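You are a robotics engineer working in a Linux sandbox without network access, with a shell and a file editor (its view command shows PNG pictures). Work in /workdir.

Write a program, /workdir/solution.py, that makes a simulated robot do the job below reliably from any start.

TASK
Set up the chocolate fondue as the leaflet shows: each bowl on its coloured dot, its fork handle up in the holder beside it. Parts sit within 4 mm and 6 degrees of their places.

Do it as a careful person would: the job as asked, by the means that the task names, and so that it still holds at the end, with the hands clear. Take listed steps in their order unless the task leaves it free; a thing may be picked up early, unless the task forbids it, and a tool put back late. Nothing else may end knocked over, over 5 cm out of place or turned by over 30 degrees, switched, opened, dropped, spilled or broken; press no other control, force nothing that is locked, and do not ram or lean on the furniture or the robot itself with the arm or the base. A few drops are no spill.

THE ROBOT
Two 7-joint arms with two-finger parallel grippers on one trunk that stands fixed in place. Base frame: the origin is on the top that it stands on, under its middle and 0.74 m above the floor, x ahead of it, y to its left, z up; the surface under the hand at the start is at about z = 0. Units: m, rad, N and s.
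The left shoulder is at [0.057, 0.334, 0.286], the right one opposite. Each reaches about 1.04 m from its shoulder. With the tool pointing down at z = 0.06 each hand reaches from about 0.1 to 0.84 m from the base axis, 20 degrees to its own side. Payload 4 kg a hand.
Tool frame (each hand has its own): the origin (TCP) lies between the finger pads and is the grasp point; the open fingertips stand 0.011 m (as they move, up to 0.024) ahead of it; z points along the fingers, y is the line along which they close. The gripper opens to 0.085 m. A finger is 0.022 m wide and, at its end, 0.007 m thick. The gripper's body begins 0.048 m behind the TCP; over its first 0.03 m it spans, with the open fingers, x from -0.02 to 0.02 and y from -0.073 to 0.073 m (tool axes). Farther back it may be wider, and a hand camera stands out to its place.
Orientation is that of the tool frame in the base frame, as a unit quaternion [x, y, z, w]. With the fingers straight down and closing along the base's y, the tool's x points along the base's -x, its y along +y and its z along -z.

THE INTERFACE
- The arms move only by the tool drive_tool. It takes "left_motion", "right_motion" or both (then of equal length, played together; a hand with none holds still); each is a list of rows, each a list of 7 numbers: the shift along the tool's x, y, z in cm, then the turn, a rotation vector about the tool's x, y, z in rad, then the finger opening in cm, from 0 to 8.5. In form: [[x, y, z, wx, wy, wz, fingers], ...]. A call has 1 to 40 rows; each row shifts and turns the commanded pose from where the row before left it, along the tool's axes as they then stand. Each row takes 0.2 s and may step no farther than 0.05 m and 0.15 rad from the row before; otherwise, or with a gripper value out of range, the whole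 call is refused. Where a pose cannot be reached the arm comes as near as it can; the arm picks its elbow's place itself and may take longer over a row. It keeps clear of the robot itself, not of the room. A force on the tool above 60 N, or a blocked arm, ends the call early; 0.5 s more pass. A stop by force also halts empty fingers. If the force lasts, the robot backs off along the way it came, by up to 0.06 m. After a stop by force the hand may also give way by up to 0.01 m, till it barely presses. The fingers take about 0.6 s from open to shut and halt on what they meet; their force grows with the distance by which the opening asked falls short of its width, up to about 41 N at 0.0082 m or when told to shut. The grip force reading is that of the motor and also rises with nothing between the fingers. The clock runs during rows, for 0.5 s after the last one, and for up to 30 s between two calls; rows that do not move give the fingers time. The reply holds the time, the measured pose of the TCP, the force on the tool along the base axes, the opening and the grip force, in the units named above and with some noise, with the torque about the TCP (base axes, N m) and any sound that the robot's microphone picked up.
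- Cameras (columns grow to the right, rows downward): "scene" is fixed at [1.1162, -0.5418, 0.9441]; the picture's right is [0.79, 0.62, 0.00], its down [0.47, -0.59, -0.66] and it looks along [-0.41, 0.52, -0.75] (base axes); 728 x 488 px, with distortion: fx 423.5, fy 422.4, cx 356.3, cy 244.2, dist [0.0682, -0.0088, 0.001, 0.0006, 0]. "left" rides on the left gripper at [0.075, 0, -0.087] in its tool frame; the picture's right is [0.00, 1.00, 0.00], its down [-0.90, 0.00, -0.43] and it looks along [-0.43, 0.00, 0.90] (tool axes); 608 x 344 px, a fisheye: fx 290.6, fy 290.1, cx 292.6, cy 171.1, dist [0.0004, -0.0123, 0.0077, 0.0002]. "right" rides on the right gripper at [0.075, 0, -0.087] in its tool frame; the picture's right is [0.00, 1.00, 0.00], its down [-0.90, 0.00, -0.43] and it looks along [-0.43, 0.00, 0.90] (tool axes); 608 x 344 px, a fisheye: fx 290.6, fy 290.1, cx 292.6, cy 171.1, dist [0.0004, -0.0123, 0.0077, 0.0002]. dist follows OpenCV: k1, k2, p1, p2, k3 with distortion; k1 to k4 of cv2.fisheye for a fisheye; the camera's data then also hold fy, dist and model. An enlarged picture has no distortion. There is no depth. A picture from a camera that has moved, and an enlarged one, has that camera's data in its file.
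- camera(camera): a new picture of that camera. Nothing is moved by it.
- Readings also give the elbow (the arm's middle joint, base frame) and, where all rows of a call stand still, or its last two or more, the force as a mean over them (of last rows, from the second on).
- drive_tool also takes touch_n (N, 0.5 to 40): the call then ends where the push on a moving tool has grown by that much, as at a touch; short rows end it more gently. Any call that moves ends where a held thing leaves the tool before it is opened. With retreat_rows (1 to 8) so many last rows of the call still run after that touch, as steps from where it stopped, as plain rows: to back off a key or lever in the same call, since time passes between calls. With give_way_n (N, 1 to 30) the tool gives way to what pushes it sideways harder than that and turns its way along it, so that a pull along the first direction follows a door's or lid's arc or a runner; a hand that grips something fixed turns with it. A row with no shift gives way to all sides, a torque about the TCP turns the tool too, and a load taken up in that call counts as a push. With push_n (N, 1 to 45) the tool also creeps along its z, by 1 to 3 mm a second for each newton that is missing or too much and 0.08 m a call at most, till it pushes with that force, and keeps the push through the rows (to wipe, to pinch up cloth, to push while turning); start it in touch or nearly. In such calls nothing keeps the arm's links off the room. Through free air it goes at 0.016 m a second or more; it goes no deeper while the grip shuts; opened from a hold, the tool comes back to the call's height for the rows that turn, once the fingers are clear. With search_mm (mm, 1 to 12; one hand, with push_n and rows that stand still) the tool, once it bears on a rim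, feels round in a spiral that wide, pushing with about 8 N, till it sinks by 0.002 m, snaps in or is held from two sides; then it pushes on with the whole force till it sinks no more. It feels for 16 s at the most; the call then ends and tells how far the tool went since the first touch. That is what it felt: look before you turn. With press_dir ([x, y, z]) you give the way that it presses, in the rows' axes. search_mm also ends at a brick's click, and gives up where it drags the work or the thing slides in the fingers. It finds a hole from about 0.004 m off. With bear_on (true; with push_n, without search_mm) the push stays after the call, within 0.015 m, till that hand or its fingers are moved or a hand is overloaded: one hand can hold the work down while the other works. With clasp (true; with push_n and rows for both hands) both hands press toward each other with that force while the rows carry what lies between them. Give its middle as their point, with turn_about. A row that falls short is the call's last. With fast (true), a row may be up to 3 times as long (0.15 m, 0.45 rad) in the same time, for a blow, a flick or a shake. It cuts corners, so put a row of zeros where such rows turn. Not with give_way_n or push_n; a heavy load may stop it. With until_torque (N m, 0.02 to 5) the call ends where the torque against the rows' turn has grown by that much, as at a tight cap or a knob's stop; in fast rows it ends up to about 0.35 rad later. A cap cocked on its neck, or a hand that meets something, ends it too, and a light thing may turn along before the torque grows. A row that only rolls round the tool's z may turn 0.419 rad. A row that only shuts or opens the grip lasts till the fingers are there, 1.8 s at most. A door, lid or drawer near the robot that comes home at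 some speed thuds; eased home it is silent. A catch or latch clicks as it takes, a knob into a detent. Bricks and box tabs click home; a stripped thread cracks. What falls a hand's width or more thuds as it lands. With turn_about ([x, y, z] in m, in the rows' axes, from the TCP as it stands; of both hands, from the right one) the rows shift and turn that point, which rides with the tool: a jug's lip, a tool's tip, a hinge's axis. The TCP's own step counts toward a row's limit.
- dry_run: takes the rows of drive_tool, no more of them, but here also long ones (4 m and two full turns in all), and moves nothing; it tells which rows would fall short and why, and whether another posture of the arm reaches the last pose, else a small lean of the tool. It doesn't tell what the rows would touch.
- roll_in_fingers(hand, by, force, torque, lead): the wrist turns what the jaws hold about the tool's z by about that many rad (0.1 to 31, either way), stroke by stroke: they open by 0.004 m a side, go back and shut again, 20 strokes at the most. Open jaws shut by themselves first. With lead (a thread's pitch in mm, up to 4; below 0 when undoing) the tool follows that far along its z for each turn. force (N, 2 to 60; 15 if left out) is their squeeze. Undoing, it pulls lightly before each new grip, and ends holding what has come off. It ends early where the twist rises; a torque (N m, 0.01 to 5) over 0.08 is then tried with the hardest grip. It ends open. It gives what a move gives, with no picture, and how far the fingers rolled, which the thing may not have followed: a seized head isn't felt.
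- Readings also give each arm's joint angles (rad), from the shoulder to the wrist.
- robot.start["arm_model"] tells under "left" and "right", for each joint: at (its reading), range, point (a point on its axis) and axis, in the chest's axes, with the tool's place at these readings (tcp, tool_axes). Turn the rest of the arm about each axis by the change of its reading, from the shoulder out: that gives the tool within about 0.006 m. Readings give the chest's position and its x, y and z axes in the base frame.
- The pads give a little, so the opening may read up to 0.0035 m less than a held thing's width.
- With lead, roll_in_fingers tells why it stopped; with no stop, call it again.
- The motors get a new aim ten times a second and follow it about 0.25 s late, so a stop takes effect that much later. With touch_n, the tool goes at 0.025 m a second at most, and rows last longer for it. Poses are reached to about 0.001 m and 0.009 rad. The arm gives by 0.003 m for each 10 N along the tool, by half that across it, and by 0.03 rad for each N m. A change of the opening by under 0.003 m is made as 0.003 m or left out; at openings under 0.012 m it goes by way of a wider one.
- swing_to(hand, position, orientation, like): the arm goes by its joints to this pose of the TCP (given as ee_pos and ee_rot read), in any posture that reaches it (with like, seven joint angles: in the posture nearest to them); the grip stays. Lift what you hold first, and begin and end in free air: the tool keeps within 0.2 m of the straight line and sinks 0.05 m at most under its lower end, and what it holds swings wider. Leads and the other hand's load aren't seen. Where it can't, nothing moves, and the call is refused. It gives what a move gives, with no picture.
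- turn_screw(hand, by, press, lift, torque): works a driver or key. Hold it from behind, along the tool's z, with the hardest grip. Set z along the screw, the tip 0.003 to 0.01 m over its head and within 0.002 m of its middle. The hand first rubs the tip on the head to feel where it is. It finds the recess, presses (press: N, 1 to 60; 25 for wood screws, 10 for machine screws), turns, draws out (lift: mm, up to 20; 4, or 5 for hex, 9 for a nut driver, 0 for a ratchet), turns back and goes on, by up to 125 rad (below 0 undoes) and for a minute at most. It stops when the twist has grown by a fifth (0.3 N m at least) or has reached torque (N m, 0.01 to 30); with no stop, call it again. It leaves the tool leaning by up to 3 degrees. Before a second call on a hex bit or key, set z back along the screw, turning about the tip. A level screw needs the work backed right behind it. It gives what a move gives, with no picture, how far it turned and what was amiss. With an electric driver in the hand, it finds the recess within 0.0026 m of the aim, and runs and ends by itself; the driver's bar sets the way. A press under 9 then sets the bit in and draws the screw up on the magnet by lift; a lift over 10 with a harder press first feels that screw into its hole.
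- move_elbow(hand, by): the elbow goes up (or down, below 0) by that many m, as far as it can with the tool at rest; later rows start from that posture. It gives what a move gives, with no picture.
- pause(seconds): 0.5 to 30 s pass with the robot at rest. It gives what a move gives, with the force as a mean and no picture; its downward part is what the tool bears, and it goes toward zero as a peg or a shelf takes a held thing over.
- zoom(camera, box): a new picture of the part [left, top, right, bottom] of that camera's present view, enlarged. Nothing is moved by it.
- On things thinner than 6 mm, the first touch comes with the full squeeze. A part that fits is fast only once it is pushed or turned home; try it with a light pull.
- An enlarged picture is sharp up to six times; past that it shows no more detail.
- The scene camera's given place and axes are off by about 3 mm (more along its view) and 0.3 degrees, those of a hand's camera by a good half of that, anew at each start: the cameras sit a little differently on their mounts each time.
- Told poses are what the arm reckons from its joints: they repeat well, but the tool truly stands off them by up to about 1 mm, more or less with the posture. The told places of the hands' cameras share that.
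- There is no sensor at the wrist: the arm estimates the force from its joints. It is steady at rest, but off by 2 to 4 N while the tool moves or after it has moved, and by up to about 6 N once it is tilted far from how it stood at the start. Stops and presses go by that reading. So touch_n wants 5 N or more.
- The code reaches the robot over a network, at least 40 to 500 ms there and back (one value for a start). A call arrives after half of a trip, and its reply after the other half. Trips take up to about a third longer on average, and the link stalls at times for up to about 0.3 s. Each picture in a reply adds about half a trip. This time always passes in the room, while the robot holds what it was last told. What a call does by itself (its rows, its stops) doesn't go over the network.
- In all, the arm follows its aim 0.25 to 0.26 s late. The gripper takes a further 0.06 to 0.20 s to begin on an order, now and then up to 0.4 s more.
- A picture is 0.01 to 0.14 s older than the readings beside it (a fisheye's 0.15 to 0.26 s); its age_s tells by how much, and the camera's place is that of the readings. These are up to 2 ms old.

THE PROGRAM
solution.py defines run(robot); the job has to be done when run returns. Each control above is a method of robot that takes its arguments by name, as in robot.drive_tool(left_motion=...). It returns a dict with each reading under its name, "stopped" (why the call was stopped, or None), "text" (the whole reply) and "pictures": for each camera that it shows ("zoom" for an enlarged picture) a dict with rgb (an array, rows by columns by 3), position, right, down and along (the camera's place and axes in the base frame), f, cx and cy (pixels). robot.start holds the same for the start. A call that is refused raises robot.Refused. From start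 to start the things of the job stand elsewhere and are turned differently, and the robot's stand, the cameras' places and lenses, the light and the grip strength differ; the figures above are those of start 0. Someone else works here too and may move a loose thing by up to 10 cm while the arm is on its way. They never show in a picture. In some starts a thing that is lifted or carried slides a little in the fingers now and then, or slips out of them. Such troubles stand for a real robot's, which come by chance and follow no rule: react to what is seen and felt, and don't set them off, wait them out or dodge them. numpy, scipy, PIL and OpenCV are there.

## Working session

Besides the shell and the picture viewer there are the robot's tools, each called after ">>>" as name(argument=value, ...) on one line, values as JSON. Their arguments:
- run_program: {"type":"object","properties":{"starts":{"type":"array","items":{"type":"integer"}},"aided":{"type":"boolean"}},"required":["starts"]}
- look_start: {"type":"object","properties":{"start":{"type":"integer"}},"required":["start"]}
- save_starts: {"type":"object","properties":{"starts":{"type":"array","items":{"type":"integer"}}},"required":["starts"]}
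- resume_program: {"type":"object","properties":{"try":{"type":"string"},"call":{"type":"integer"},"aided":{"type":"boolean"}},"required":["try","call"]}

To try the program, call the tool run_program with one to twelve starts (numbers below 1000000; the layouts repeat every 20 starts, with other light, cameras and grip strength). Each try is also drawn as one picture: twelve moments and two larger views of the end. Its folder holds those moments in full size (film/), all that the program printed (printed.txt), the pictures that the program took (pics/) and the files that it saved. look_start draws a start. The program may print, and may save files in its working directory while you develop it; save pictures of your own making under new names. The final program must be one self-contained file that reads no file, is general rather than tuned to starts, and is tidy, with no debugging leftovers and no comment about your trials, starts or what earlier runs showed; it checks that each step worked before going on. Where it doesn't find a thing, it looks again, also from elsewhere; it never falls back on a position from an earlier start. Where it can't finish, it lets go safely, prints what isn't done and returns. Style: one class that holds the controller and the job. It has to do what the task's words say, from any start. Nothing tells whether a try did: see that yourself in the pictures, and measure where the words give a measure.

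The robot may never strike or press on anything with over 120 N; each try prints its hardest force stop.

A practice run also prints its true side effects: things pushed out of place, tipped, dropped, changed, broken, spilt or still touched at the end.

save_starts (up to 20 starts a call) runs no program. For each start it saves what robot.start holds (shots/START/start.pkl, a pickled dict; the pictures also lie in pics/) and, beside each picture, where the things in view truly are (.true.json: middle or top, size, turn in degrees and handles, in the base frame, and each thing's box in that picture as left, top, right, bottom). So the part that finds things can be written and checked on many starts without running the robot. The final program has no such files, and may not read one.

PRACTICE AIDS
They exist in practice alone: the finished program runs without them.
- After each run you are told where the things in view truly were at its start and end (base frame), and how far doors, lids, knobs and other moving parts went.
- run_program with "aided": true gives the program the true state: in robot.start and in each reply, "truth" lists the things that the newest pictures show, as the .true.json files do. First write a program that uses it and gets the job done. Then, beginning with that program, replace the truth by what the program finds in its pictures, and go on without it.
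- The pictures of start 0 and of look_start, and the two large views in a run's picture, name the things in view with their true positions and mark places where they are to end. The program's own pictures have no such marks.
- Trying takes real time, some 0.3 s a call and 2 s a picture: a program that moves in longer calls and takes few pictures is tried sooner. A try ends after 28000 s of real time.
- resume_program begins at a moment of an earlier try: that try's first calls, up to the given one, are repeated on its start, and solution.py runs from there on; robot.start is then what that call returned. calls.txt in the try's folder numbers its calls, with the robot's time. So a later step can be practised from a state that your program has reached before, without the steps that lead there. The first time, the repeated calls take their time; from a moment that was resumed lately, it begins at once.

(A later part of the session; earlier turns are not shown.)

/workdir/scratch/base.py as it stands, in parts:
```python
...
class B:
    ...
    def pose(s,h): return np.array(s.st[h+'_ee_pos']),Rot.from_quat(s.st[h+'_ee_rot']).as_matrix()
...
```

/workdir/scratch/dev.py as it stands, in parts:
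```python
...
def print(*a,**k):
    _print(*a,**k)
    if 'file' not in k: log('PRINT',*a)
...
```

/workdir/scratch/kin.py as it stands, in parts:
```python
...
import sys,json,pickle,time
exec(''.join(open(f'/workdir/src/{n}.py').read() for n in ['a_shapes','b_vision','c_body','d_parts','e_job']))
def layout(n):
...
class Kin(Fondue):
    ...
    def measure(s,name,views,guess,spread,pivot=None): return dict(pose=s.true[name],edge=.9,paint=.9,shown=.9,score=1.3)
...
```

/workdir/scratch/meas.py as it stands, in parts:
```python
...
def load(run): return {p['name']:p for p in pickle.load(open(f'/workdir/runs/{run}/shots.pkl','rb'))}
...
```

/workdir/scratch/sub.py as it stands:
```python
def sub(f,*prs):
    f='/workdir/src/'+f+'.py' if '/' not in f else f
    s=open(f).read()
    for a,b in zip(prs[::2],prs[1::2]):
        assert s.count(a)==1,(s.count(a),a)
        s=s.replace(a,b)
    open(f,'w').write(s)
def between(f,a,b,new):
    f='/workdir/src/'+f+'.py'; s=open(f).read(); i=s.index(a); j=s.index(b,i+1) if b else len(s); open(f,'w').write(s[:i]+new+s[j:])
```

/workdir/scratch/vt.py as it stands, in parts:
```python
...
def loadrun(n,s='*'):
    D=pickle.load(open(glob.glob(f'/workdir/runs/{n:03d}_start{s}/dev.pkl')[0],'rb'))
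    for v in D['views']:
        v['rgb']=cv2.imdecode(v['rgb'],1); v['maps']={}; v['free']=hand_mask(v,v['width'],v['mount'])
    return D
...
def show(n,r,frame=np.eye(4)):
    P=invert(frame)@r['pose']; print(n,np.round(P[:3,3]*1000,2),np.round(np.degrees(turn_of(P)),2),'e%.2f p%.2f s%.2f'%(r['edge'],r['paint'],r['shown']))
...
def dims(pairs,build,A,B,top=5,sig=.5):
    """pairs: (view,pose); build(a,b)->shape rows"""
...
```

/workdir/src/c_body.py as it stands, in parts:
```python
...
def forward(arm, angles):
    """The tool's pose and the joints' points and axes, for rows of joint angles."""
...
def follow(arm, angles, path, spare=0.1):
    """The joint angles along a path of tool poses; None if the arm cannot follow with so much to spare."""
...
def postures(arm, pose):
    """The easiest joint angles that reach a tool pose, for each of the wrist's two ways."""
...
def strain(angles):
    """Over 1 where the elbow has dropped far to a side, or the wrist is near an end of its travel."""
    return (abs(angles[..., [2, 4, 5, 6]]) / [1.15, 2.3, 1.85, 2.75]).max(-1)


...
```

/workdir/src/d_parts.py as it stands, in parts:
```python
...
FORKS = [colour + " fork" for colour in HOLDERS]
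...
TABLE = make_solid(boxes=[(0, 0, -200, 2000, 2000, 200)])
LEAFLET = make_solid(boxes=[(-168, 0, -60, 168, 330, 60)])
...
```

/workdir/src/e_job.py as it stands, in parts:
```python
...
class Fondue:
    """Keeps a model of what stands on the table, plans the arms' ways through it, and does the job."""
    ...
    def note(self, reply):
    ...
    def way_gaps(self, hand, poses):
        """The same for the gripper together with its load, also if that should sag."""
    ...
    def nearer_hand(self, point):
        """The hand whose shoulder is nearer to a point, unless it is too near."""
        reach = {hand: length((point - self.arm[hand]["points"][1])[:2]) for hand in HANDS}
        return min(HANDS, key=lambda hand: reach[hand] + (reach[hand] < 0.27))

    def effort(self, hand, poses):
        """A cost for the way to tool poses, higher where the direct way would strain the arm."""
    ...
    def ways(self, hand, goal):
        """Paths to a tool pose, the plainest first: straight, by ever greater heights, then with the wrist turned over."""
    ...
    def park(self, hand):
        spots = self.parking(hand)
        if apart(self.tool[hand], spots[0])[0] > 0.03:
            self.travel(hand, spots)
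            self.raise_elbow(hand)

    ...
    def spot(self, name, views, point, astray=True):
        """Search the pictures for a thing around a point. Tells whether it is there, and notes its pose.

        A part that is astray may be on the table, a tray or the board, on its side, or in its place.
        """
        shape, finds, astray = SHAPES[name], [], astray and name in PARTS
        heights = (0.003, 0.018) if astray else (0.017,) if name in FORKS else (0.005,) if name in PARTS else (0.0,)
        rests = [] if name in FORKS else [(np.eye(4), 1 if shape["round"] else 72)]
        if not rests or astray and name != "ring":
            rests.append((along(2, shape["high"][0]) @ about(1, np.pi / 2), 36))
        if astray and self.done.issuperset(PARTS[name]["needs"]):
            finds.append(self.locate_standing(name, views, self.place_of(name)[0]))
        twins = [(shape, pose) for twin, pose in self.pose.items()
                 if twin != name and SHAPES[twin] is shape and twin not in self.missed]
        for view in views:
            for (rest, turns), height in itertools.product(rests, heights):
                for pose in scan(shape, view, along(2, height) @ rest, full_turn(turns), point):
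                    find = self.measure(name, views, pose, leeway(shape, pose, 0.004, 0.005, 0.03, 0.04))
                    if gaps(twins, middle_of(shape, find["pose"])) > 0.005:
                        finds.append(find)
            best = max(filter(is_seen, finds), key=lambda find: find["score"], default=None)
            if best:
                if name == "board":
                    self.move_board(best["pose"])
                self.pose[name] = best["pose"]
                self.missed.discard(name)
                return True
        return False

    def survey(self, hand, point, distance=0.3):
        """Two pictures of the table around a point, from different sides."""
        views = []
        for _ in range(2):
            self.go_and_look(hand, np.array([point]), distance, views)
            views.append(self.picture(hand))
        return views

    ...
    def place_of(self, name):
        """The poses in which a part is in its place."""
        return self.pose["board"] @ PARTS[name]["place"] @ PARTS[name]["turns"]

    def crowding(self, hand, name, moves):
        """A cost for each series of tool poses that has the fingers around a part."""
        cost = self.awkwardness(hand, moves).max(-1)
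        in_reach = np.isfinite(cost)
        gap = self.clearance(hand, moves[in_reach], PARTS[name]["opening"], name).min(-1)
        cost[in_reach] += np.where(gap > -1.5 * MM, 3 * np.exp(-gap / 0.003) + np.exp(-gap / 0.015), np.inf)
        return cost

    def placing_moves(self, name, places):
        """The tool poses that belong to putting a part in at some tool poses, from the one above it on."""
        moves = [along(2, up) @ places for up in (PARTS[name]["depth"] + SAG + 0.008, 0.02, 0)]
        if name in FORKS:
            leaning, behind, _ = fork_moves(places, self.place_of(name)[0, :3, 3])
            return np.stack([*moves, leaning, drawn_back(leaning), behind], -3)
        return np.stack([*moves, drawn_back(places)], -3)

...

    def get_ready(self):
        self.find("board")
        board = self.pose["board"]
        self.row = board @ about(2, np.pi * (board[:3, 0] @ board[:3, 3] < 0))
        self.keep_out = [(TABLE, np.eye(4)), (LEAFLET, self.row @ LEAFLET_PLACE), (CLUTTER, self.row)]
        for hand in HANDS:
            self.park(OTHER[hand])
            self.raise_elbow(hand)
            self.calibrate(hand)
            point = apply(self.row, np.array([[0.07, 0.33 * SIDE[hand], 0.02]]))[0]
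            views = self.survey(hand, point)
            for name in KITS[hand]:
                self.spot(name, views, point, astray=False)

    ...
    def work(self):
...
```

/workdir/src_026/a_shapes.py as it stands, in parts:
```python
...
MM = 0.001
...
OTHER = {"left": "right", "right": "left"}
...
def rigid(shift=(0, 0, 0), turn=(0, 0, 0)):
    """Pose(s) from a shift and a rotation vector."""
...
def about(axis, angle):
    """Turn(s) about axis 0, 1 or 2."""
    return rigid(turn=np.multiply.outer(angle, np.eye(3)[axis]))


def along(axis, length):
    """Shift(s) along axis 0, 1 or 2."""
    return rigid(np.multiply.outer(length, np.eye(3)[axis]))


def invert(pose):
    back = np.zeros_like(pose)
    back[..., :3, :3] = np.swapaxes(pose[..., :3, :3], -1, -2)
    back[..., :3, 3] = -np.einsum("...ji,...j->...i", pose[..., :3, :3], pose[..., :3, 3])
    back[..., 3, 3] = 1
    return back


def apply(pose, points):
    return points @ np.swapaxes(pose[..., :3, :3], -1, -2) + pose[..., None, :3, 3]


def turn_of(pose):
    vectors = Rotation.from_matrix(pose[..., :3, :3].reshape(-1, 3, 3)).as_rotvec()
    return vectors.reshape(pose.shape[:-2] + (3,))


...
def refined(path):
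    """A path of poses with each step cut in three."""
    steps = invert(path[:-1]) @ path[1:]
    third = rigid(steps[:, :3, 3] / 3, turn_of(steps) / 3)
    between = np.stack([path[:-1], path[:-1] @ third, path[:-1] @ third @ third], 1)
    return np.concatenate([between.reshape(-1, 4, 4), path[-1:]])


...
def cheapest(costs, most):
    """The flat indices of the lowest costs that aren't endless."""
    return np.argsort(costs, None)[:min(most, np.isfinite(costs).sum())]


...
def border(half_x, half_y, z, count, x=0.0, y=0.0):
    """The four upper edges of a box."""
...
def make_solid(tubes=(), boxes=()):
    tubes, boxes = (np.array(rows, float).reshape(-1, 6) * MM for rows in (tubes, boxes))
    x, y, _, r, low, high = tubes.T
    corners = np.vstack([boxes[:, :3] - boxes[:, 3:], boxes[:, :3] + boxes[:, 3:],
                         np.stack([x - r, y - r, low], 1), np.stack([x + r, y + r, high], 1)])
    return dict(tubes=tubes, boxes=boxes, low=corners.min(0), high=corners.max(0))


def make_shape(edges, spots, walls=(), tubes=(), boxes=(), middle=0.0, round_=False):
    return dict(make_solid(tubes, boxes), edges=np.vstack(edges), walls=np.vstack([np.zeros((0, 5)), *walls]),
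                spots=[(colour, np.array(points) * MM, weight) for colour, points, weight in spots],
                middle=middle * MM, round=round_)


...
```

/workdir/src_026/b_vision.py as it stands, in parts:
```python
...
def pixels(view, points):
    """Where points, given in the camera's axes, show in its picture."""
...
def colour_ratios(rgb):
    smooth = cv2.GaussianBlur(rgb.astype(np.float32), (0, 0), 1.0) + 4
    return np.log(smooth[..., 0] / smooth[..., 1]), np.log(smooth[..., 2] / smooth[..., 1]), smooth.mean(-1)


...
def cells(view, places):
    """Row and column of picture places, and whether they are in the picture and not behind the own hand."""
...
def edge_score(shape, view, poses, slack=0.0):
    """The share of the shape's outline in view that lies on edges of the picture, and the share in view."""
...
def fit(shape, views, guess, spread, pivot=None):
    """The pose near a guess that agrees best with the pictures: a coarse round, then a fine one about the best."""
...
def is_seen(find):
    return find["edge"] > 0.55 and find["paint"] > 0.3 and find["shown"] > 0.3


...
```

View /workdir/scratch/a.png

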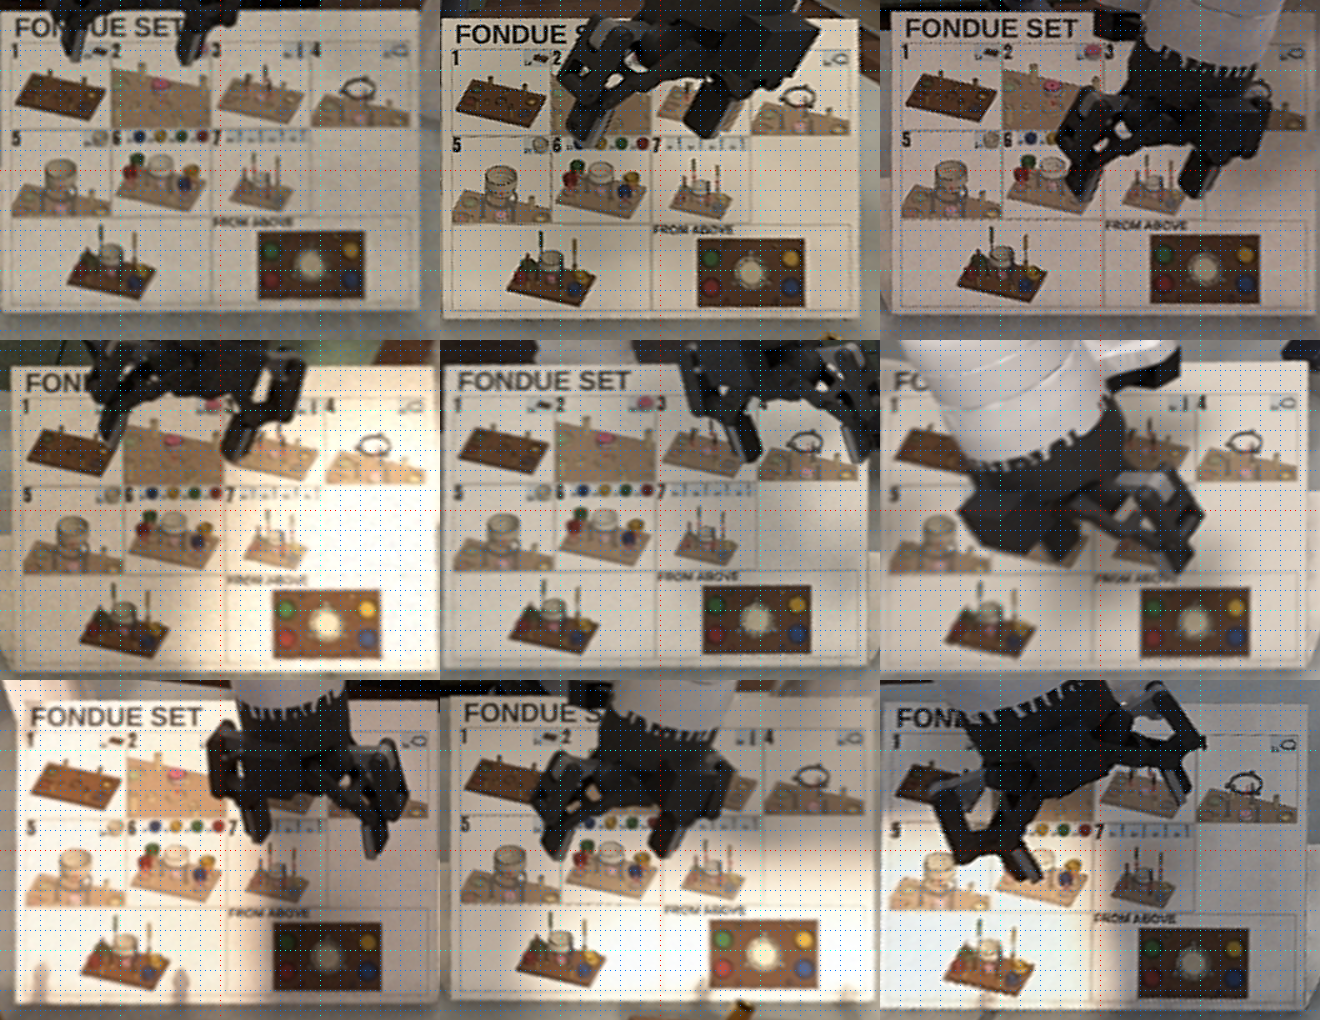

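```bash
cd /workdir/scratch && cat > t7.py <<'E'
from vt import *
pairs=[]
for r,s,(lx,ly,la) in ((26,19,(.341,-.085,88)),(26,18,(.322,.083,100))):
    D=loadrun(r,s)
    F=rigid([lx,ly,0],[0,0,np.radians(la-90)])@along(0,.0965)@about(1,np.radians(60.5))@along(0,-.1525)
    SH=make_shape(edges=[border(152.5,210,0,16)],spots=[("wood",[(0,0,0)],0)],boxes=[(0,0,-3,163.5,210,3)])
    V=[v for v in D['views'] if edge_score(SH,v,F[None])[1][0]>.25]
    f=fit(SH,V,F,[.003,.003,.002,.003,.01,.02],rigid(F[:3,3])); show('l',f,F); print(len(V))
    pairs+=[(v,f['pose']) for v in V]
print(dims(pairs,lambda a,b: border(b,50,0,8,a,100)[:16],np.arange(90,110,.5),np.arange(30,40,.5)))
print(dims(pairs,lambda a,b: border(30,b,0,8,100,a)[16:],np.arange(90,110,.5),np.arange(48,60,.5)))
for pt in [(78,100),(122,100),(100,70),(100,130),(-67,-150),(-55,-70),(-55,-30),(112,-100),(20,150),(100,-170),(100,0),(-130,100)]:
    o=[]
    for v,F in pairs:
        r,c,ok=cells(v,pixels(v,apply(invert(v['pose'])@F,np.array([[*pt,0]])*MM)))
        if ok[0]:
            red,blue,l=colour_ratios(v['rgb']); a,b=red[r[0],c[0]]-v['cast'][0],blue[r[0],c[0]]-v['cast'][1]; o.append((np.degrees(np.arctan2(b,a)),np.hypot(a,b)))
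    print(pt,len(o),len(o) and np.round(np.percentile(o,[15,50,85],axis=0).T,2).tolist())
E
python3 t7.py
```

```text
l [-0.57  0.25 -0.4 ] [-0.    0.37 -0.05] e0.68 p0.00 s0.68
15
l [0.48 2.05 0.75] [ 0.03  0.24 -0.04] e0.73 p0.00 s0.62
14
[(105.5, 35.5, np.float64(0.46)), (102.5, 38.5, np.float64(0.37)), (109.5, 31.5, np.float64(0.31)), (109.5, 39.5, np.float64(0.28)), (108.0, 38.5, np.float64(0.26))]
[(101.0, 56.0, np.float64(0.25)), (102.5, 54.5, np.float64(0.25)), (99.5, 54.5, np.float64(0.25)), (101.0, 53.0, np.float64(0.24)), (104.0, 53.0, np.float64(0.24))]
(78, 100) 18 [[-39.74, -38.39, -36.33], [0.4, 0.44, 0.47]]
(122, 100) 22 [[-50.39, -41.21, -32.12], [0.13, 0.23, 0.32]]
(100, 70) 21 [[-47.69, -39.92, -34.28], [0.34, 0.42, 0.48]]
(100, 130) 19 [[-42.65, -39.39, -33.96], [0.41, 0.45, 0.58]]
(-67, -150) 5 [[-50.53, -45.63, -41.78], [0.46, 0.52, 0.52]]
(-55, -70) 4 [[-45.21, -41.18, -39.22], [0.22, 0.22, 0.25]]
(-55, -30) 5 [[-43.55, -39.7, -38.25], [0.23, 0.23, 0.24]]
(112, -100) 20 [[-9.37, 4.11, 13.72], [0.25, 0.4, 0.61]]
(20, 150) 11 [[-66.78, -25.21, -15.96], [0.01, 0.03, 0.05]]
(100, -170) 17 [[-86.86, 4.99, 101.8], [0.02, 0.03, 0.07]]
(100, 0) 21 [[-132.84, 118.66, 148.54], [0.03, 0.05, 0.1]]
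(-130, 100) 1 [[2.25, 2.25, 2.25], [0.03, 0.03, 0.03]]
```

```bash
cd /workdir/scratch && ls ../runs/*/dev.pkl && cat > t8.py <<'E'
from vt import *
from multiprocessing import Pool
def one(f):
    r,s=f.split('/')[-2].split('_start'); D=loadrun(int(r),s); V=[v for v in D['views'] if len(v['rgb'])==344]; out=[]
    if 'board' not in D['pose']: return ''
    b=D['pose']['board']; row=b@about(2,np.pi*(b[:3,0]@b[:3,3]<0)); foot=row@along(0,-.16)
    for v in V[:2]+V[-2:]:
        t=time.time()
        f=fit(LEAFLET,[v],foot@LEAFLET_LEAN@along(0,-.1525),[.025,.08,.002,.003,.005,.12],foot)
        c=f['pose']@along(0,.1525)@invert(LEAFLET_LEAN)@along(0,-.0965)
        out.append(f"[{c[0,3]:.3f} {c[1,3]:.3f} {np.degrees(turn_of(c))[2]:.0f} e{f['edge']:.2f} p{f['paint']:.2f} s{f['shown']:.2f}]")
    return s+' '+' '.join(out)
for o in Pool().imap(one,sorted(glob.glob('../runs/02[4-7]*/dev.pkl')+glob.glob('../runs/019*/dev.pkl'))): print(o)
E
OMP_NUM_THREADS=1 python3 t8.py
```

```text
../runs/007_start0/dev.pkl
../runs/025_start7/dev.pkl
../runs/026_start18/dev.pkl
../runs/026_start19/dev.pkl
../runs/027_start100/dev.pkl
../runs/027_start122/dev.pkl
../runs/027_start144/dev.pkl
../runs/027_start165/dev.pkl
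../runs/027_start23/dev.pkl
../runs/027_start28/dev.pkl
7 [0.339 0.027 3 e0.42 p0.00 s0.42] [0.251 -0.104 4 e0.22 p0.32 s0.33] [0.257 0.063 -7 e0.95 p0.99 s0.56] [0.258 0.061 -7 e0.76 p0.61 s0.24]
18 [0.324 -0.015 2 e0.49 p0.67 s0.38] [0.334 -0.043 5 e0.32 p0.67 s0.39] [0.322 0.085 10 e0.90 p0.97 s0.71] [0.331 0.054 -0 e0.54 p0.49 s0.25]
19 [0.340 -0.086 -2 e0.95 p1.00 s0.51] [0.342 -0.089 -2 e0.94 p1.00 s0.41] [0.339 -0.084 -3 e0.94 p1.00 s0.60] [0.340 -0.086 -2 e0.90 p1.00 s0.72]
100 [0.296 -0.067 3 e0.88 p0.93 s0.39] [0.297 -0.069 3 e0.93 p0.85 s0.46] [0.294 -0.067 4 e0.91 p0.95 s0.47] [0.295 -0.070 3 e0.89 p0.92 s0.40]
122 [0.260 0.027 -6 e0.39 p0.00 s0.13] [0.257 0.026 -6 e0.65 p0.00 s0.20] [0.261 0.027 -6 e0.77 p0.33 s0.25] [0.259 0.029 -6 e0.97 p1.00 s0.45]
144 [0.250 -0.176 -2 e0.61 p-0.38 s0.31] [0.253 -0.053 -2 e0.86 p0.00 s0.27] [0.253 -0.053 -2 e0.93 p1.00 s0.64] [0.259 0.054 -2 e0.66 p0.87 s0.28]
165 [0.209 -0.168 -1 e0.45 p0.33 s0.36] [0.206 -0.020 -0 e0.93 p0.33 s0.33] [0.205 -0.009 -1 e0.85 p0.99 s0.65] [0.206 -0.017 -1 e0.94 p1.00 s0.69]
23 [0.223 0.260 -45 e0.00 p0.00 s0.00] [0.223 0.260 -45 e0.00 p0.00 s0.01] [0.237 0.233 -46 e0.80 p1.00 s0.34] [0.238 0.234 -47 e0.80 p1.00 s0.69]
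28 [0.215 0.271 -44 e0.00 p0.00 s0.00] [0.215 0.271 -44 e0.00 p0.00 s0.00] [0.240 0.283 -46 e0.61 p0.00 s0.20] [0.241 0.287 -47 e0.88 p1.00 s0.52]
```

```bash
cd /workdir/scratch && cat > ed.py <<'E'
from sub import *
sub('a_shapes','''    boxes=[(0, 0, -4, 152.5, 210, 5)])
LEAFLET_LEAN = about(1, np.radians(60.5))''','''    boxes=[(0, 0, -3, 155, 215, 5)])
LEAFLET_REST = about(1, np.radians(60.5)) @ along(0, -0.1525)''',
'it leans back on its stand.','it leans back from its lower edge.')
sub('d_parts','BACKDROP = make_solid(boxes=[(-156, 0, -60, 156, 330, 60)])','BACKDROP = make_solid(boxes=[(-0.57 * back, 0, -20 - back, 155, 330, 20) for back in (0, 40, 80)])')
sub('e_job','''        standing = LEAFLET_LEAN @ along(0, shape["low"][0]) if shape is LEAFLET else np.eye(4)
        rests = [] if name in FORKS else [(standing, 1 if shape["round"] else 72)]
''','''        rests = [] if name in FORKS else [(np.eye(4), 1 if shape["round"] else 72)]
''')
between('e_job','        backdrop = self.row','    def get_ready','''        backdrop, foot = self.row @ along(0, -0.1) @ LEAFLET_REST, self.row @ along(0, -0.16)
        self.keep_out = [(TABLE, np.eye(4)), (TABLE_ENDS, self.row), (BACKDROP, backdrop)]
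        first = self.nearer_hand(board[:3, 3])
        for hand in (first, OTHER[first]):
            self.park(OTHER[hand])
            views = self.survey(hand, (backdrop @ rigid([0.07, 0, 0.005]))[:3, 3])
            find = self.measure("leaflet", views, foot @ LEAFLET_REST, [0.025, 0.08, 0.002, 0.003, 0.005, 0.12], foot)
            if is_seen(find) and find["edge"] > 0.7:
                self.pose["leaflet"] = find["pose"]
                self.keep_out.pop()
                return

''')
E
python3 ed.py && cd .. && nproc && time OMP_NUM_THREADS=1 python3 scratch/kin.py
```

```text
2multiprocessing.pool.RemoteTraceback: 
"""
Traceback (most recent call last):
  File "/workdir/scratch/kin.py", line 96, in one
    t=time.time(); k=Kin(n,v); out=io.StringIO()
                     ~~~^^^^^
  File "/workdir/scratch/kin.py", line 28, in __init__
    r=R(); r.start=pickle.load(open(f'/workdir/shots/{n}/start.pkl','rb')); super().__init__(r); s.true=layout(n); s.rows=0; s.v=verbose; s.notes=[]; s.carried={}
                                                                                                        ~~~~~~^^^
  File "/workdir/scratch/kin.py", line 21, in layout
    P['leaflet']=F@along(0,.0965)@LEAFLET_LEAN@along(0,-.1525)
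                                  ^^^^^^^^^^^^
NameError: name 'LEAFLET_LEAN' is not defined. Did you mean: 'LEAFLET_REST'?
"""

The above exception was the direct cause of the following exception:

Traceback (most recent call last):
  File "/workdir/scratch/kin.py", line 103, in <module>
    for r in Pool().imap(one,[23,28]+[n for n in range(20) if n not in (3,8)]): print(r,flush=True)
             ~~~~~~~~~~~^^^^^^^^^^^^^^^^^^^^^^^^^^^^^^^^^^^^^^^^^^^^^^^^^^^^^^
NameError: name 'LEAFLET_LEAN' is not defined

real	0m0.409s
user	0m0.367s
sys	0m0.075s
```

```bash
cd /workdir && sed -i 's/@LEAFLET_LEAN@along(0,-.1525)/@LEAFLET_REST/' scratch/kin.py && time OMP_NUM_THREADS=1 python3 scratch/kin.py
```

```text
23 board [0.4  0.08] llrrrllllll-128l-128l-105l-120 sim 698s cpu 24s top [60, 92, 121, 91, 133, 130, 160, 159, 90, 60, 331, 231, 188, 90] ['The fondue is set up.'] ['strained left green fork None', 'strained left yellow fork None']
28 board [0.4  0.09] llrrrllllll31l-127l-104l-119 sim 721s cpu 54s top [60, 62, 61, 92, 133, 130, 160, 159, 90, 60, 451, 261, 187, 90] ['The fondue is set up.'] ['noway left red fork 5', 'noway left red fork 5', 'noway left red fork 5', 'tight left red fork None', 'strained left green fork None', 'strained left blue fork None', 'tight left yellow fork None']
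0 board [ 0.55 -0.01] rrrrrrlllll-94l-71l-56l-101 sim 685s cpu 23s top [60, 61, 61, 91, 133, 130, 160, 159, 90, 60, 290, 330, 287, 346] ['The fondue is set up.'] ['strained left green fork None']
1 board [ 0.48 -0.01] rrrrrrlllll-98l-98l-60l-105 sim 701s cpu 42s top [60, 62, 62, 92, 133, 130, 160, 160, 90, 60, 291, 281, 288, 320] ['The fondue is set up.'] ['noway left green fork 6', 'noway left green fork 6', 'noway left green fork 6']
2 board [0.5  0.04] rrrrrrlllll-100l-100l-92l-114 sim 676s cpu 19s top [60, 62, 92, 92, 133, 130, 160, 160, 90, 60, 332, 262, 188, 102] ['The fondue is set up.'] []
4 board [0.5  0.04] rrrrrrlllll-103l-95l-88l-110 sim 683s cpu 21s top [60, 62, 92, 62, 133, 130, 160, 160, 90, 60, 333, 261, 187, 218] ['The fondue is set up.'] ['strained left green fork None']
5 board [ 0.47 -0.  ] rrrrrrlllll-102l-94l-79l-109 sim 690s cpu 23s top [60, 62, 62, 92, 133, 130, 160, 160, 90, 60, 331, 291, 248, 327] ['The fondue is set up.'] ['strained left green fork None']
6 board [ 0.46 -0.  ] rrrrrrlllll-109l-102l-79l-109 sim 701s cpu 45s top [60, 122, 122, 92, 133, 130, 160, 160, 90, 60, 295, 281, 248, 424] ['The fondue is set up.'] ['noway left green fork 5', 'noway left green fork 5', 'noway left green fork 5', 'noway left None 6', 'noway left None 6']
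7 board [0.53 0.04] rrrrrrlllll-96l-96l-88l-103 sim 694s cpu 20s top [60, 122, 122, 122, 133, 130, 160, 160, 90, 60, 291, 261, 188, 330] ['The fondue is set up.'] ['strained left yellow fork None']
9 board [ 0.58 -0.  ] rrrrrrlllll-88l-88l-88l-96 sim 667s cpu 18s top [60, 91, 122, 91, 133, 130, 160, 159, 90, 60, 331, 231, 188, 90] ['The fondue is set up.'] []
10 board [ 0.47 -0.01] rrrrrrlllll-106l-91l-84l-106 sim 697s cpu 24s top [60, 122, 122, 92, 133, 130, 160, 160, 90, 60, 338, 291, 217, 311] ['The fondue is set up.'] ['strained left green fork None']
11 board [ 0.57 -0.01] rrrrrrlllll-91l-69l-54l-106 sim 703s cpu 25s top [60, 62, 62, 91, 133, 130, 160, 160, 90, 60, 330, 330, 287, 390] ['The fondue is set up.'] ['strained left green fork None']
12 board [ 0.48 -0.01] rrrrrrlllll-98l-98l-98l-112 sim 687s cpu 24s top [60, 62, 62, 92, 133, 130, 160, 160, 90, 60, 331, 231, 188, 235] ['The fondue is set up.'] ['strained left green fork None', 'strained left yellow fork None']
13 board [ 0.58 -0.01] rrrrrrlllll-90l-90l-83l-105 sim 681s cpu 18s top [60, 62, 92, 92, 133, 130, 160, 159, 90, 60, 331, 90, 188, 90] ['The fondue is set up.'] []
14 board [0.4  0.03] rrrrrrlllll-105l-90l-90l-112 sim 691s cpu 25s top [60, 62, 62, 92, 133, 130, 160, 160, 90, 60, 291, 381, 398, 95] ['The fondue is set up.'] ['strained left green fork None', 'strained left yellow fork None']
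15 board [ 0.58 -0.01] rrrrrrlllll-90l-90l-83l-98 sim 672s cpu 18s top [60, 122, 122, 92, 133, 130, 160, 159, 90, 60, 331, 231, 188, 90] ['The fondue is set up.'] []
16 board [ 0.48 -0.01] rrrrrrlllll-104l-97l-59l-104 sim 692s cpu 30s top [60, 92, 122, 92, 133, 130, 160, 160, 90, 60, 291, 331, 288, 311] ['The fondue is set up.'] ['strained left green fork None', 'tight left None None']
17 board [0.51 0.04] rrrrrrlllll-99l-99l-91l-106 sim 676s cpu 19s top [60, 62, 92, 92, 133, 130, 160, 160, 90, 60, 331, 231, 188, 105] ['The fondue is set up.'] []
18 board [ 0.58 -0.01] rrrrrrlllll-83l-75l-75l-105 sim 702s cpu 23s top [60, 92, 122, 92, 132, 130, 160, 159, 90, 60, 331, 330, 308, 385] ['The fondue is set up.'] ['strained left green fork None']
19 board [ 0.58 -0.01] rrrrrrlllll-90l-98l-83l-106 sim 673s cpu 19s top [60, 122, 122, 62, 132, 130, 60, 60, 159, 160, 331, 91, 230, 91] ['The fondue is set up.'] []
real	4m18.112s
user	8m23.547s
sys	0m4.556s
```

```bash
cd /workdir && cat > scratch/why.py <<'E'
import sys; sys.path.insert(0,'/workdir/scratch')
from kin import *
class W(Kin):
    def carry(s,hand,name):
        if name==sys.argv[2]:
            moves = s.placing_moves(name, s.place_of(name) @ invert(s.grasp[name]))
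            c=s.crowding(hand, name, moves); order = cheapest(c + s.effort(hand, moves[:, 0]), 8)
            print('q',np.round(s.angles[hand],2), np.round(s.tool[hand][:3,3],3))
            for o in order:
                seq=moves[o]; arm=s.arm[hand]
                print('heading',round(np.degrees(np.arctan2(*seq[0][1::-1,2]))),'cost %.1f'%c[o],[ (np.round(p,1).tolist(),int(1000*s.link_gaps(hand,p[None])[0])) for p in postures(arm,seq[0])]); out=[]
                for path in s.ways(hand,seq[0]):
                    trail=follow(arm,s.angles[hand],path); z='%d:'%(path[:,2,3].max()*100)
                    if trail is None: out.append(z+'F'); continue
                    gap=s.link_gaps(hand,trail); on=follow(arm,trail[-1],refined(seq))
                    g=s.way_gaps(hand,refined(path))
                    out.append(z+'s%.1f/l%d/o%s/g%d'%(strain(trail[-1]),gap.min()*1000,'X' if on is None else int(1000*s.link_gaps(hand,on).min()),g.min()*1000))
                print('    ',' '.join(out))
            sys.exit()
        return super().carry(hand,name)
W(int(sys.argv[1])).work()
E
export OMP_NUM_THREADS=1; python3 scratch/why.py 1 "green fork" > /tmp/a & python3 scratch/why.py 28 "red fork" > /tmp/b; wait; cat /tmp/a /tmp/b
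```

```text
q [ 0.38  0.94  0.48  1.12 -0.4   1.29  0.12] [0.631 0.229 0.098]
heading -98 cost 1.1 [([0.0, 0.8, -0.3, 2.0, 1.6, -1.3, -0.3], 28)]
     25:s1.0/l28/oX/g5 25:F 25:s1.0/l28/oX/g9 25:F 28:s1.0/l28/oX/g19 28:F 31:s1.0/l28/oX/g19 31:F 35:s1.0/l28/oX/g19 35:F 40:F 40:F 46:F 46:F 25:s1.5/l-57/oX/g-78 25:s1.5/l-56/oX/g-33 29:s1.5/l-53/oX/g-6 28:s1.0/l28/oX/g-5 35:s1.5/l-49/oX/g3 31:s1.0/l28/oX/g-5 42:s1.5/l-48/oX/g10 35:s1.0/l28/oX/g19
heading -90 cost 0.8 [([-0.1, 0.8, -0.4, 2.2, 1.4, -1.1, -0.2], 28)]
     25:F 25:F 25:F 25:F 28:F 28:F 31:s1.1/l28/oX/g19 31:F 35:s1.1/l28/oX/g19 35:F 40:F 40:F 46:F 46:F 25:s1.3/l5/o-97/g-94 25:s1.3/l4/o-98/g-55 28:s1.3/l4/o-99/g-23 28:F 31:s1.3/l4/o-99/g4 31:F 38:s1.3/l4/o-98/g19 35:F
heading -83 cost 1.7 [([-0.0, 0.8, -0.4, 2.3, 1.2, -1.1, 0.0], 28), ([-0.4, 1.1, -1.1, 2.3, -2.2, 0.6, -2.7], 28)]
     25:F 25:F 25:F 25:F 28:F 28:F 31:F 31:F 35:F 35:F 40:F 40:F 46:F 46:F 25:s1.1/l28/oX/g-103 25:F 25:s1.1/l28/oX/g-67 25:F 28:s1.1/l28/o-96/g-34 31:s1.1/l28/o-96/g-3 31:F 35:s1.1/l28/o-96/g19 35:F
heading -75 cost 4.5 [([-0.0, 0.8, -0.5, 2.4, 0.9, -1.2, 0.2], 28)]
     25:F 25:F 25:F 25:F 28:F 28:F 31:F 31:F 35:F 35:F 40:F 40:F 46:F 46:F 25:s0.9/l28/o20/g-112 25:s1.0/l28/oX/g-74 28:s1.0/l28/oX/g-41 28:F 31:s1.0/l28/oX/g-5 31:F 35:s1.0/l28/oX/g19 36:F
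heading -60 cost 6.7 []
     25:F 25:F 25:F 25:F 28:F 28:F 31:F 31:F 35:F 35:F 40:F 40:F 46:F 46:F 25:F 28:F 31:F 35:F
heading -68 cost 6.2 []
     25:F 25:F 25:F 25:F 28:F 28:F 31:F 31:F 35:F 35:F 40:F 40:F 46:F 46:F 25:F 28:F 31:F 35:F 37:F
q [ 0.22  1.04 -0.12  0.85  0.1   1.26  0.53] [0.698 0.159 0.096]
heading 31 cost 0.3 [([1.9, 1.2, 0.9, 1.6, 0.7, 1.3, -2.3], -15), ([1.6, 1.0, 0.3, 1.6, -2.1, -1.6, 0.6], -11)]
     24:s1.0/l-53/o11/g-12 24:F 24:s0.9/l-55/o-49/g-5 24:F 27:s0.9/l-64/o-65/g-3 27:F 30:s0.9/l-52/o-60/g14 30:F 34:s0.9/l-24/o-56/g19 34:F 39:s0.9/l4/o-31/g19 39:F 45:F 45:F 24:s0.9/l-59/o0/g-14 28:s0.9/l-36/o-58/g-37 24:s0.8/l-50/o-23/g-18 35:s0.9/l-42/o-60/g17 27:s0.8/l-62/o-32/g-16 39:s0.9/l-54/o-66/g15 30:s0.9/l-52/o-42/g-5 44:s1.0/l-65/o-65/g14 34:s0.9/l-60/o-56/g5 50:s1.0/l-58/o-62/g15 39:s0.9/l-64/o-65/g19 59:s1.0/l-64/o-58/g19
heading -134 cost 1.2 [([-0.2, 1.3, -0.8, 1.3, -0.6, 1.5, 2.1], 28), ([0.0, 1.1, -0.3, 1.3, 2.2, -1.8, -0.7], 28)]
     24:s0.9/l28/o-22/g4 24:F 24:s0.8/l28/oX/g2 24:F 27:s0.8/l28/oX/g1 27:F 30:s0.8/l28/oX/g11 30:F 34:s0.8/l28/oX/g19 34:F 39:F 39:F 45:F 45:F 24:s0.9/l23/o-27/g-20 35:s1.0/l28/oX/g-30 24:s0.9/l28/o-21/g-8 42:s1.0/l28/oX/g18 27:s0.8/l28/oX/g-4 47:s1.0/l28/oX/g19 30:s0.8/l28/oX/g-5 51:s1.0/l28/oX/g19 34:s0.8/l28/oX/g2 57:s1.0/l28/oX/g19 39:s0.8/l28/oX/g19
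heading -142 cost 2.1 [([-0.2, 1.4, -1.0, 1.1, -0.4, 1.6, 2.0], 12)]
     24:s0.9/l18/oX/g6 24:F 24:s0.9/l23/oX/g5 24:F 27:F 27:F 30:F 30:F 34:F 34:F 39:F 39:F 45:F 45:F 24:s0.9/l11/oX/g-21 24:s0.9/l17/oX/g-12 27:s0.9/l19/oX/g0 30:s0.9/l22/oX/g-3 34:s0.9/l24/oX/g5 39:s0.9/l28/oX/g19
heading 54 cost 2.2 [([1.7, 1.3, 0.9, 1.1, 0.5, 1.7, -2.0], -44)]
     24:s0.9/l-43/o-51/g-18 24:F 24:s1.0/l-20/o-56/g-5 24:F 27:s1.0/l-13/o-64/g7 27:F 30:s1.0/l-6/oX/g19 30:F 34:s1.0/l0/oX/g19 34:F 39:F 39:F 45:F 45:F 24:s0.9/l-42/o-51/g-9 24:s0.9/l-30/o-56/g-14 27:s0.9/l-28/o-57/g-5 30:s1.0/l-23/o-55/g-2 34:s1.0/l-20/o-62/g17 39:s1.0/l-12/oX/g19
heading 61 cost 5.6 []
     24:s1.0/l-7/oX/g-17 24:F 24:s1.0/l8/oX/g-1 24:F 27:F 27:F 30:F 30:F 34:F 34:F 39:F 39:F 45:F 45:F
```

```bash
cd /workdir && sed -i "s|g.min()\*1000))|g.min()*1000)+(str(np.round(trail[-1],1).tolist()) if g.min()>.013 else ''))|; s|out.append(z+'F'); continue|continue|" scratch/why.py; export OMP_NUM_THREADS=1; python3 scratch/why.py 1 "green fork" | head -7 > /tmp/a & python3 scratch/why.py 28 "red fork" | sed -n '1p;4,5p' > /tmp/b; wait; cat /tmp/a /tmp/b; python3 - <<'E'
import pickle
s=pickle.load(open('/workdir/shots/1/start.pkl','rb')); print(s['arm_model']['left']['range'])
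E
grep -B1 "elbow" runs/027_start165/log.txt | grep -v "^--" | cut -c1-170 | tail -30
```

```text
q [ 0.38  0.94  0.48  1.12 -0.4   1.29  0.12] [0.631 0.229 0.098]
heading -98 cost 1.1 [([0.0, 0.8, -0.3, 2.0, 1.6, -1.3, -0.3], 28)]
     25:s1.0/l28/oX/g5 25:s1.0/l28/oX/g9 28:s1.0/l28/oX/g19[-0.0, 0.8, -0.3, 2.0, -1.5, 1.2, 2.8] 31:s1.0/l28/oX/g19[0.0, 0.8, -0.3, 2.0, -1.6, 1.3, 2.8] 35:s1.0/l28/oX/g19[0.1, 0.8, -0.2, 2.0, -1.6, 1.3, 2.8] 25:s1.5/l-57/oX/g-78 25:s1.5/l-56/oX/g-33 29:s1.5/l-53/oX/g-6 28:s1.0/l28/oX/g-5 35:s1.5/l-49/oX/g3 31:s1.0/l28/oX/g-5 42:s1.5/l-48/oX/g10 35:s1.0/l28/oX/g19[-0.0, 0.8, -0.3, 2.0, -1.5, 1.2, 2.8]
heading -90 cost 0.8 [([-0.1, 0.8, -0.4, 2.2, 1.4, -1.1, -0.2], 28)]
     31:s1.1/l28/oX/g19[0.1, 0.8, -0.2, 2.2, -1.7, 1.3, 3.0] 35:s1.1/l28/oX/g19[0.1, 0.8, -0.1, 2.2, -1.8, 1.3, 2.9] 25:s1.3/l5/o-97/g-94 25:s1.3/l4/o-98/g-55 28:s1.3/l4/o-99/g-23 31:s1.3/l4/o-99/g4 38:s1.3/l4/o-98/g19[-0.6, 1.5, -1.4, 2.1, 0.9, -0.0, 0.6]
heading -83 cost 1.7 [([-0.0, 0.8, -0.4, 2.3, 1.2, -1.1, 0.0], 28), ([-0.4, 1.1, -1.1, 2.3, -2.2, 0.6, -2.7], 28)]
     25:s1.1/l28/oX/g-103 25:s1.1/l28/oX/g-67 28:s1.1/l28/o-96/g-34 31:s1.1/l28/o-96/g-3 35:s1.1/l28/o-96/g19[-0.5, 1.3, -1.3, 2.3, 0.7, -0.4, 0.8]
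q [ 0.22  1.04 -0.12  0.85  0.1   1.26  0.53] [0.698 0.159 0.096]
heading -134 cost 1.2 [([-0.2, 1.3, -0.8, 1.3, -0.6, 1.5, 2.1], 28), ([0.0, 1.1, -0.3, 1.3, 2.2, -1.8, -0.7], 28)]
     24:s0.9/l28/o-22/g4 24:s0.8/l28/oX/g2 27:s0.8/l28/oX/g1 30:s0.8/l28/oX/g11 34:s0.8/l28/oX/g19[-0.2, 1.3, -0.8, 1.3, -0.6, 1.5, 2.1] 24:s0.9/l23/o-27/g-20 35:s1.0/l28/oX/g-30 24:s0.9/l28/o-21/g-8 42:s1.0/l28/oX/g18[0.0, 1.1, -0.4, 1.3, 2.2, -1.8, -0.8] 27:s0.8/l28/oX/g-4 47:s1.0/l28/oX/g19[-0.0, 1.1, -0.4, 1.3, 2.2, -1.7, -0.8] 30:s0.8/l28/oX/g-5 51:s1.0/l28/oX/g19[-0.0, 1.1, -0.4, 1.3, 2.3, -1.7, -0.8] 34:s0.8/l28/oX/g2 57:s1.0/l28/oX/g19[-0.0, 1.1, -0.5, 1.3, 2.3, -1.7, -0.8] 39:s0.8/l28/oX/g19[-0.2, 1.3, -0.8, 1.3, -0.6, 1.5, 2.1]
[[-3.05433, 3.05433], [-2.19911, 2.19911], [-3.05433, 3.05433], [0.03491, 2.53073], [-3.05433, 3.05433], [-2.04204, 2.04204], [-3.05433, 3.05433]]
 249.0 #112 TAKE ring
 249.0 #112    elbow right [0.75, 0.98, -0.15, 0.75, 0.28, 1.67, 0.53]
 290.7 #133 TAKE pot
 290.7 #133    elbow right [0.68, 0.76, -0.29, 1.14, 0.42, 1.49, 0.74]
 342.9 #155    drive r 14  [419.0, -420.0, 302.0] err [-1.3, 0.1, 1.9] 0.005 w85.1 F [0.6, -1.5, -0.6] 
 342.9 #155    elbow right [-0.13, 0.16, 0.14, 1.7, -0.02, 1.28, 0.27]
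 344.1 #156    elbow left [-0.7, 0.21, -0.54, 1.68, 0.11, 1.29, 1.71]
 388.2 #177 TAKE red bowl
 388.2 #177    elbow left [0.74, 1.0, -0.18, 0.8, 0.0, 1.61, -0.51]
 438.0 #198 TAKE yellow bowl
 438.0 #198    elbow left [0.61, 0.87, -0.36, 1.07, 0.29, 1.24, 0.45]
 485.8 #219 TAKE blue bowl
 485.8 #219    elbow left [0.45, 0.7, -0.18, 1.43, 0.14, 1.33, 0.04]
 528.1 #240 TAKE red fork
 528.1 #240    elbow left [0.35, 0.63, -0.46, 1.64, 0.69, 1.0, 1.31]
 613.5 #270    drive r 24  [419.0, -420.0, 304.0] err [-1.2, 0.2, 4.1] 0.009 w85.1 F [0.2, -2.1, 0.1] [0.6, 0.2, 1.0, 1.7, -0.2, 1.3, -1.6]
 615.4 #271    elbow right [0.3, 0.17, 0.65, 1.71, -0.1, 1.29, -1.73]
 617.8 #272    elbow left [0.05, 1.29, -0.2, 0.96, -1.1, 1.66, 2.25]
 638.6 #281 PUT left green fork
 641.8 #282    elbow left [0.3, 0.92, 0.31, 1.12, -0.27, 1.26, 0.04]
 704.6 #305    drive r 11  [420.0, -420.0, 300.0] err [0.1, -0.4, -0.4] 0.005 w85.1 F [-0.3, 0.2, 0.2] 
 705.8 #306    elbow right [0.2, 0.17, 0.54, 1.72, -0.09, 1.28, -1.22]
 708.5 #307    elbow left [0.12, 1.0, 0.0, 1.84, 1.8, -1.52, -0.3]
 795.2 #338    drive r 14  [419.0, -420.0, 303.0] err [-1.3, -0.2, 2.9] 0.005 w85.1 F [-1.4, -0.2, 0.1] 
 796.4 #339    elbow right [0.18, 0.17, 0.51, 1.7, -0.08, 1.29, -1.23]
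 798.6 #340    elbow left [-0.32, 1.19, -0.24, 1.51, -1.2, 1.52, 2.65]
 880.0 #371    drive l 21  [420.0, 421.0, 300.0] err [-0.3, 0.8, -0.3] 0.009 w0.0 F [0.7, -2.4, 0.4] [-0.2, 0.2, 0.0, 1.7, -0.0, 1.3, 1.8]
 880.0 #371    elbow left [-0.23, 0.17, 0.03, 1.7, -0.01, 1.27, 1.84]
 893.0 #376    drive r 14  [420.0, -421.0, 304.0] err [-0.4, -1.3, 3.8] 0.010 w85.1 F [-0.1, -1.9, 1.7] 
 893.0 #376    elbow right [0.14, 0.17, 0.45, 1.7, -0.06, 1.29, -0.72]
```

```bash
cd /workdir && cp -r src src_028a && cat src/a_shapes.py src/b_vision.py src/c_body.py src/d_parts.py src/e_job.py > solution.py && cat >> solution.py <<'E'

def run(robot):
    j=Fondue(robot); h='left'; arm=j.arm[h]; t=[0]
    j.park('right'); j.park(h)
    def sw(q):
        P=forward(arm,np.array([q]))[0][0]
        try: r=robot.swing_to(hand=h,position=P[:3,3].tolist(),orientation=Rotation.from_matrix(P[:3,:3]).as_quat().tolist(),like=list(map(float,q)))
        except robot.Refused as e: print('REF',e); return
        j.note(r); print('%.1fs'%(r['time_s']-t[0]),np.round(q,2),np.round(j.angles[h]-q,2),np.round((j.tool[h]-P)[:3,3]*1000,1),r['stopped']); t[0]=r['time_s']; return r
    a=np.array([0.,.5,0,1.25,0,1.3,0]); b=np.array([0.,.35,-.3,1.8,1.6,-1.3,-.3])
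    print(forward(arm,np.linspace(a,b,5))[0][:,:3,3].round(2))
    sw(a); print(sw(b)['text'][:300])
    for q in np.linspace(b,a,7)[1:]: sw(q)
    for q in np.linspace(a,b,4)[1:]: sw(q)
    sw(b+[0,0,.3,0,0,0,0])
E
```

```text
(no output)
```

>>> run_program(starts=[1], aided=true)

```text
start 1: the program ran to its end; ended at 47 s after 15 calls; force stops 0; side effects: none; picture: runs/029_start1/film.png
truly, at the start (base frame, m): fondue board middle [0.48, -0.01, 0.032], turned 90.0 degrees; black leg middle [0.655, -0.308, 0.049], turned 92.0 degrees; black leg middle [0.654, -0.261, 0.049], turned 92.0 degrees; black leg middle [0.653, -0.214, 0.049], turned 92.0 degrees; pink tealight middle [0.536, -0.4, 0.013], turned 50.0 degrees; pot ring middle [0.533, -0.261, 0.01], turned -168.0 degrees; fondue pot middle [0.625, -0.397, 0.036], turned 92.0 degrees; red dip bowl middle [0.635, 0.431, 0.023], turned 88.0 degrees; red fondue fork middle [0.559, 0.292, 0.023], turned 88.0 degrees; green dip bowl middle [0.589, 0.369, 0.023], turned 88.0 degrees; green fondue fork middle [0.556, 0.232, 0.023], turned 88.0 degrees; yellow dip bowl middle [0.542, 0.435, 0.023], turned 88.0 degrees; yellow fondue fork middle [0.56, 0.322, 0.023], turned 88.0 degrees; blue dip bowl middle [0.497, 0.373, 0.023], turned 88.0 degrees; blue fondue fork middle [0.558, 0.262, 0.023], turned 88.0 degrees; fondue set leaflet middle [0.204, -0.058, 0.133], turned 90.0 degrees
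truly, at the end (base frame, m): fondue board middle [0.48, -0.01, 0.032], turned 90.0 degrees; black leg middle [0.655, -0.308, 0.049], turned 92.0 degrees; black leg middle [0.654, -0.261, 0.049], turned 92.0 degrees; black leg middle [0.653, -0.214, 0.049], turned 92.0 degrees; pink tealight middle [0.536, -0.4, 0.013], turned 50.0 degrees; pot ring middle [0.533, -0.261, 0.01], turned -168.0 degrees; fondue pot middle [0.625, -0.397, 0.036], turned 92.0 degrees; red dip bowl middle [0.635, 0.431, 0.023], turned 88.0 degrees; red fondue fork middle [0.559, 0.292, 0.023], turned 88.0 degrees; green dip bowl middle [0.589, 0.369, 0.023], turned 88.0 degrees; green fondue fork middle [0.556, 0.232, 0.023], turned 88.0 degrees; yellow dip bowl middle [0.542, 0.435, 0.023], turned 88.0 degrees; yellow fondue fork middle [0.56, 0.322, 0.023], turned 88.0 degrees; blue dip bowl middle [0.497, 0.373, 0.023], turned 88.0 degrees; blue fondue fork middle [0.558, 0.262, 0.023], turned 88.0 degrees; toy boat middle [0.4, -0.55, 0.018], turned 160.0 degrees
[[ 0.6   0.33  0.29]
 [ 0.74  0.36  0.34]
 [ 0.8   0.24  0.44]
 [ 0.7   0.03  0.5 ]
 [ 0.43 -0.07  0.49]]
14.8s [0.   0.5  0.   1.25 0.   1.3  0.  ] [ 0.    0.   -0.   -0.    0.01  0.   -0.  ] [ 0.1 -0.3 -0.1] None
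8.2s [ 0.    0.35 -0.3   1.8   1.6  -1.3  -0.3 ] [-0.01 -0.   -0.01  0.    0.    0.01 -0.  ] [ 0.3 -0.2 -0.2] None
time_s: 23.0
left_ee_pos: [0.4295, -0.0689, 0.4933]
left_ee_rot: [-0.284, 0.675, -0.609, -0.305]
left_contact_force: [1.3, -1.2, 2.2]
left_torque: [0.27, -0.09, 0.1]
left_grip_width: 0.0852
left_grasp_force: 0.1
left_joint angles: [-0.01, 0.349, -0.314, 1.801, 1.602, -1.292, -0.302]
left_elbow: [0.2
2.1s [ 0.    0.38 -0.25  1.71  1.33 -0.87 -0.25] [ 0.01  0.    0.01 -0.   -0.   -0.01 -0.01] [-0.   0.2 -0.3] None
2.0s [ 0.    0.4  -0.2   1.62  1.07 -0.43 -0.2 ] [-0.01  0.   -0.01  0.   -0.01  0.    0.02] [-0.3  0.4 -0.2] None
2.0s [ 0.    0.42 -0.15  1.52  0.8   0.   -0.15] [-0.   -0.   -0.01  0.   -0.01  0.    0.01] [-0.4 -0.1 -0.3] None
2.0s [ 0.    0.45 -0.1   1.43  0.53  0.43 -0.1 ] [ 0.01 -0.    0.01  0.01  0.   -0.01 -0.01] [-0.3 -0.1 -0.2] None
2.0s [ 0.    0.48 -0.05  1.34  0.27  0.87 -0.05] [-0.02  0.   -0.03  0.    0.02 -0.   -0.01] [-0.2  0.1 -0.4] None
2.1s [0.   0.5  0.   1.25 0.   1.3  0.  ] [-0.01 -0.   -0.02  0.01  0.01 -0.01 -0.  ] [-0.4  0.  -0.3] None
3.3s [ 0.    0.45 -0.1   1.43  0.53  0.43 -0.1 ] [-0.    0.    0.   -0.   -0.02  0.    0.02] [ 0.2  0.5 -0.1] None
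3.2s [ 0.    0.4  -0.2   1.62  1.07 -0.43 -0.2 ] [-0.03  0.   -0.04 -0.    0.    0.02  0.01] [0.  0.4 0. ] None
3.3s [ 0.    0.35 -0.3   1.8   1.6  -1.3  -0.3 ] [-0.02  0.   -0.02 -0.    0.    0.01  0.  ] [-0.2 -0.3  0.7] None
1.5s [ 0.    0.35  0.    1.8   1.6  -1.3  -0.3 ] [-0.01  0.   -0.02 -0.01  0.01  0.   -0.01] [0.6 0.3 0.5] None
```

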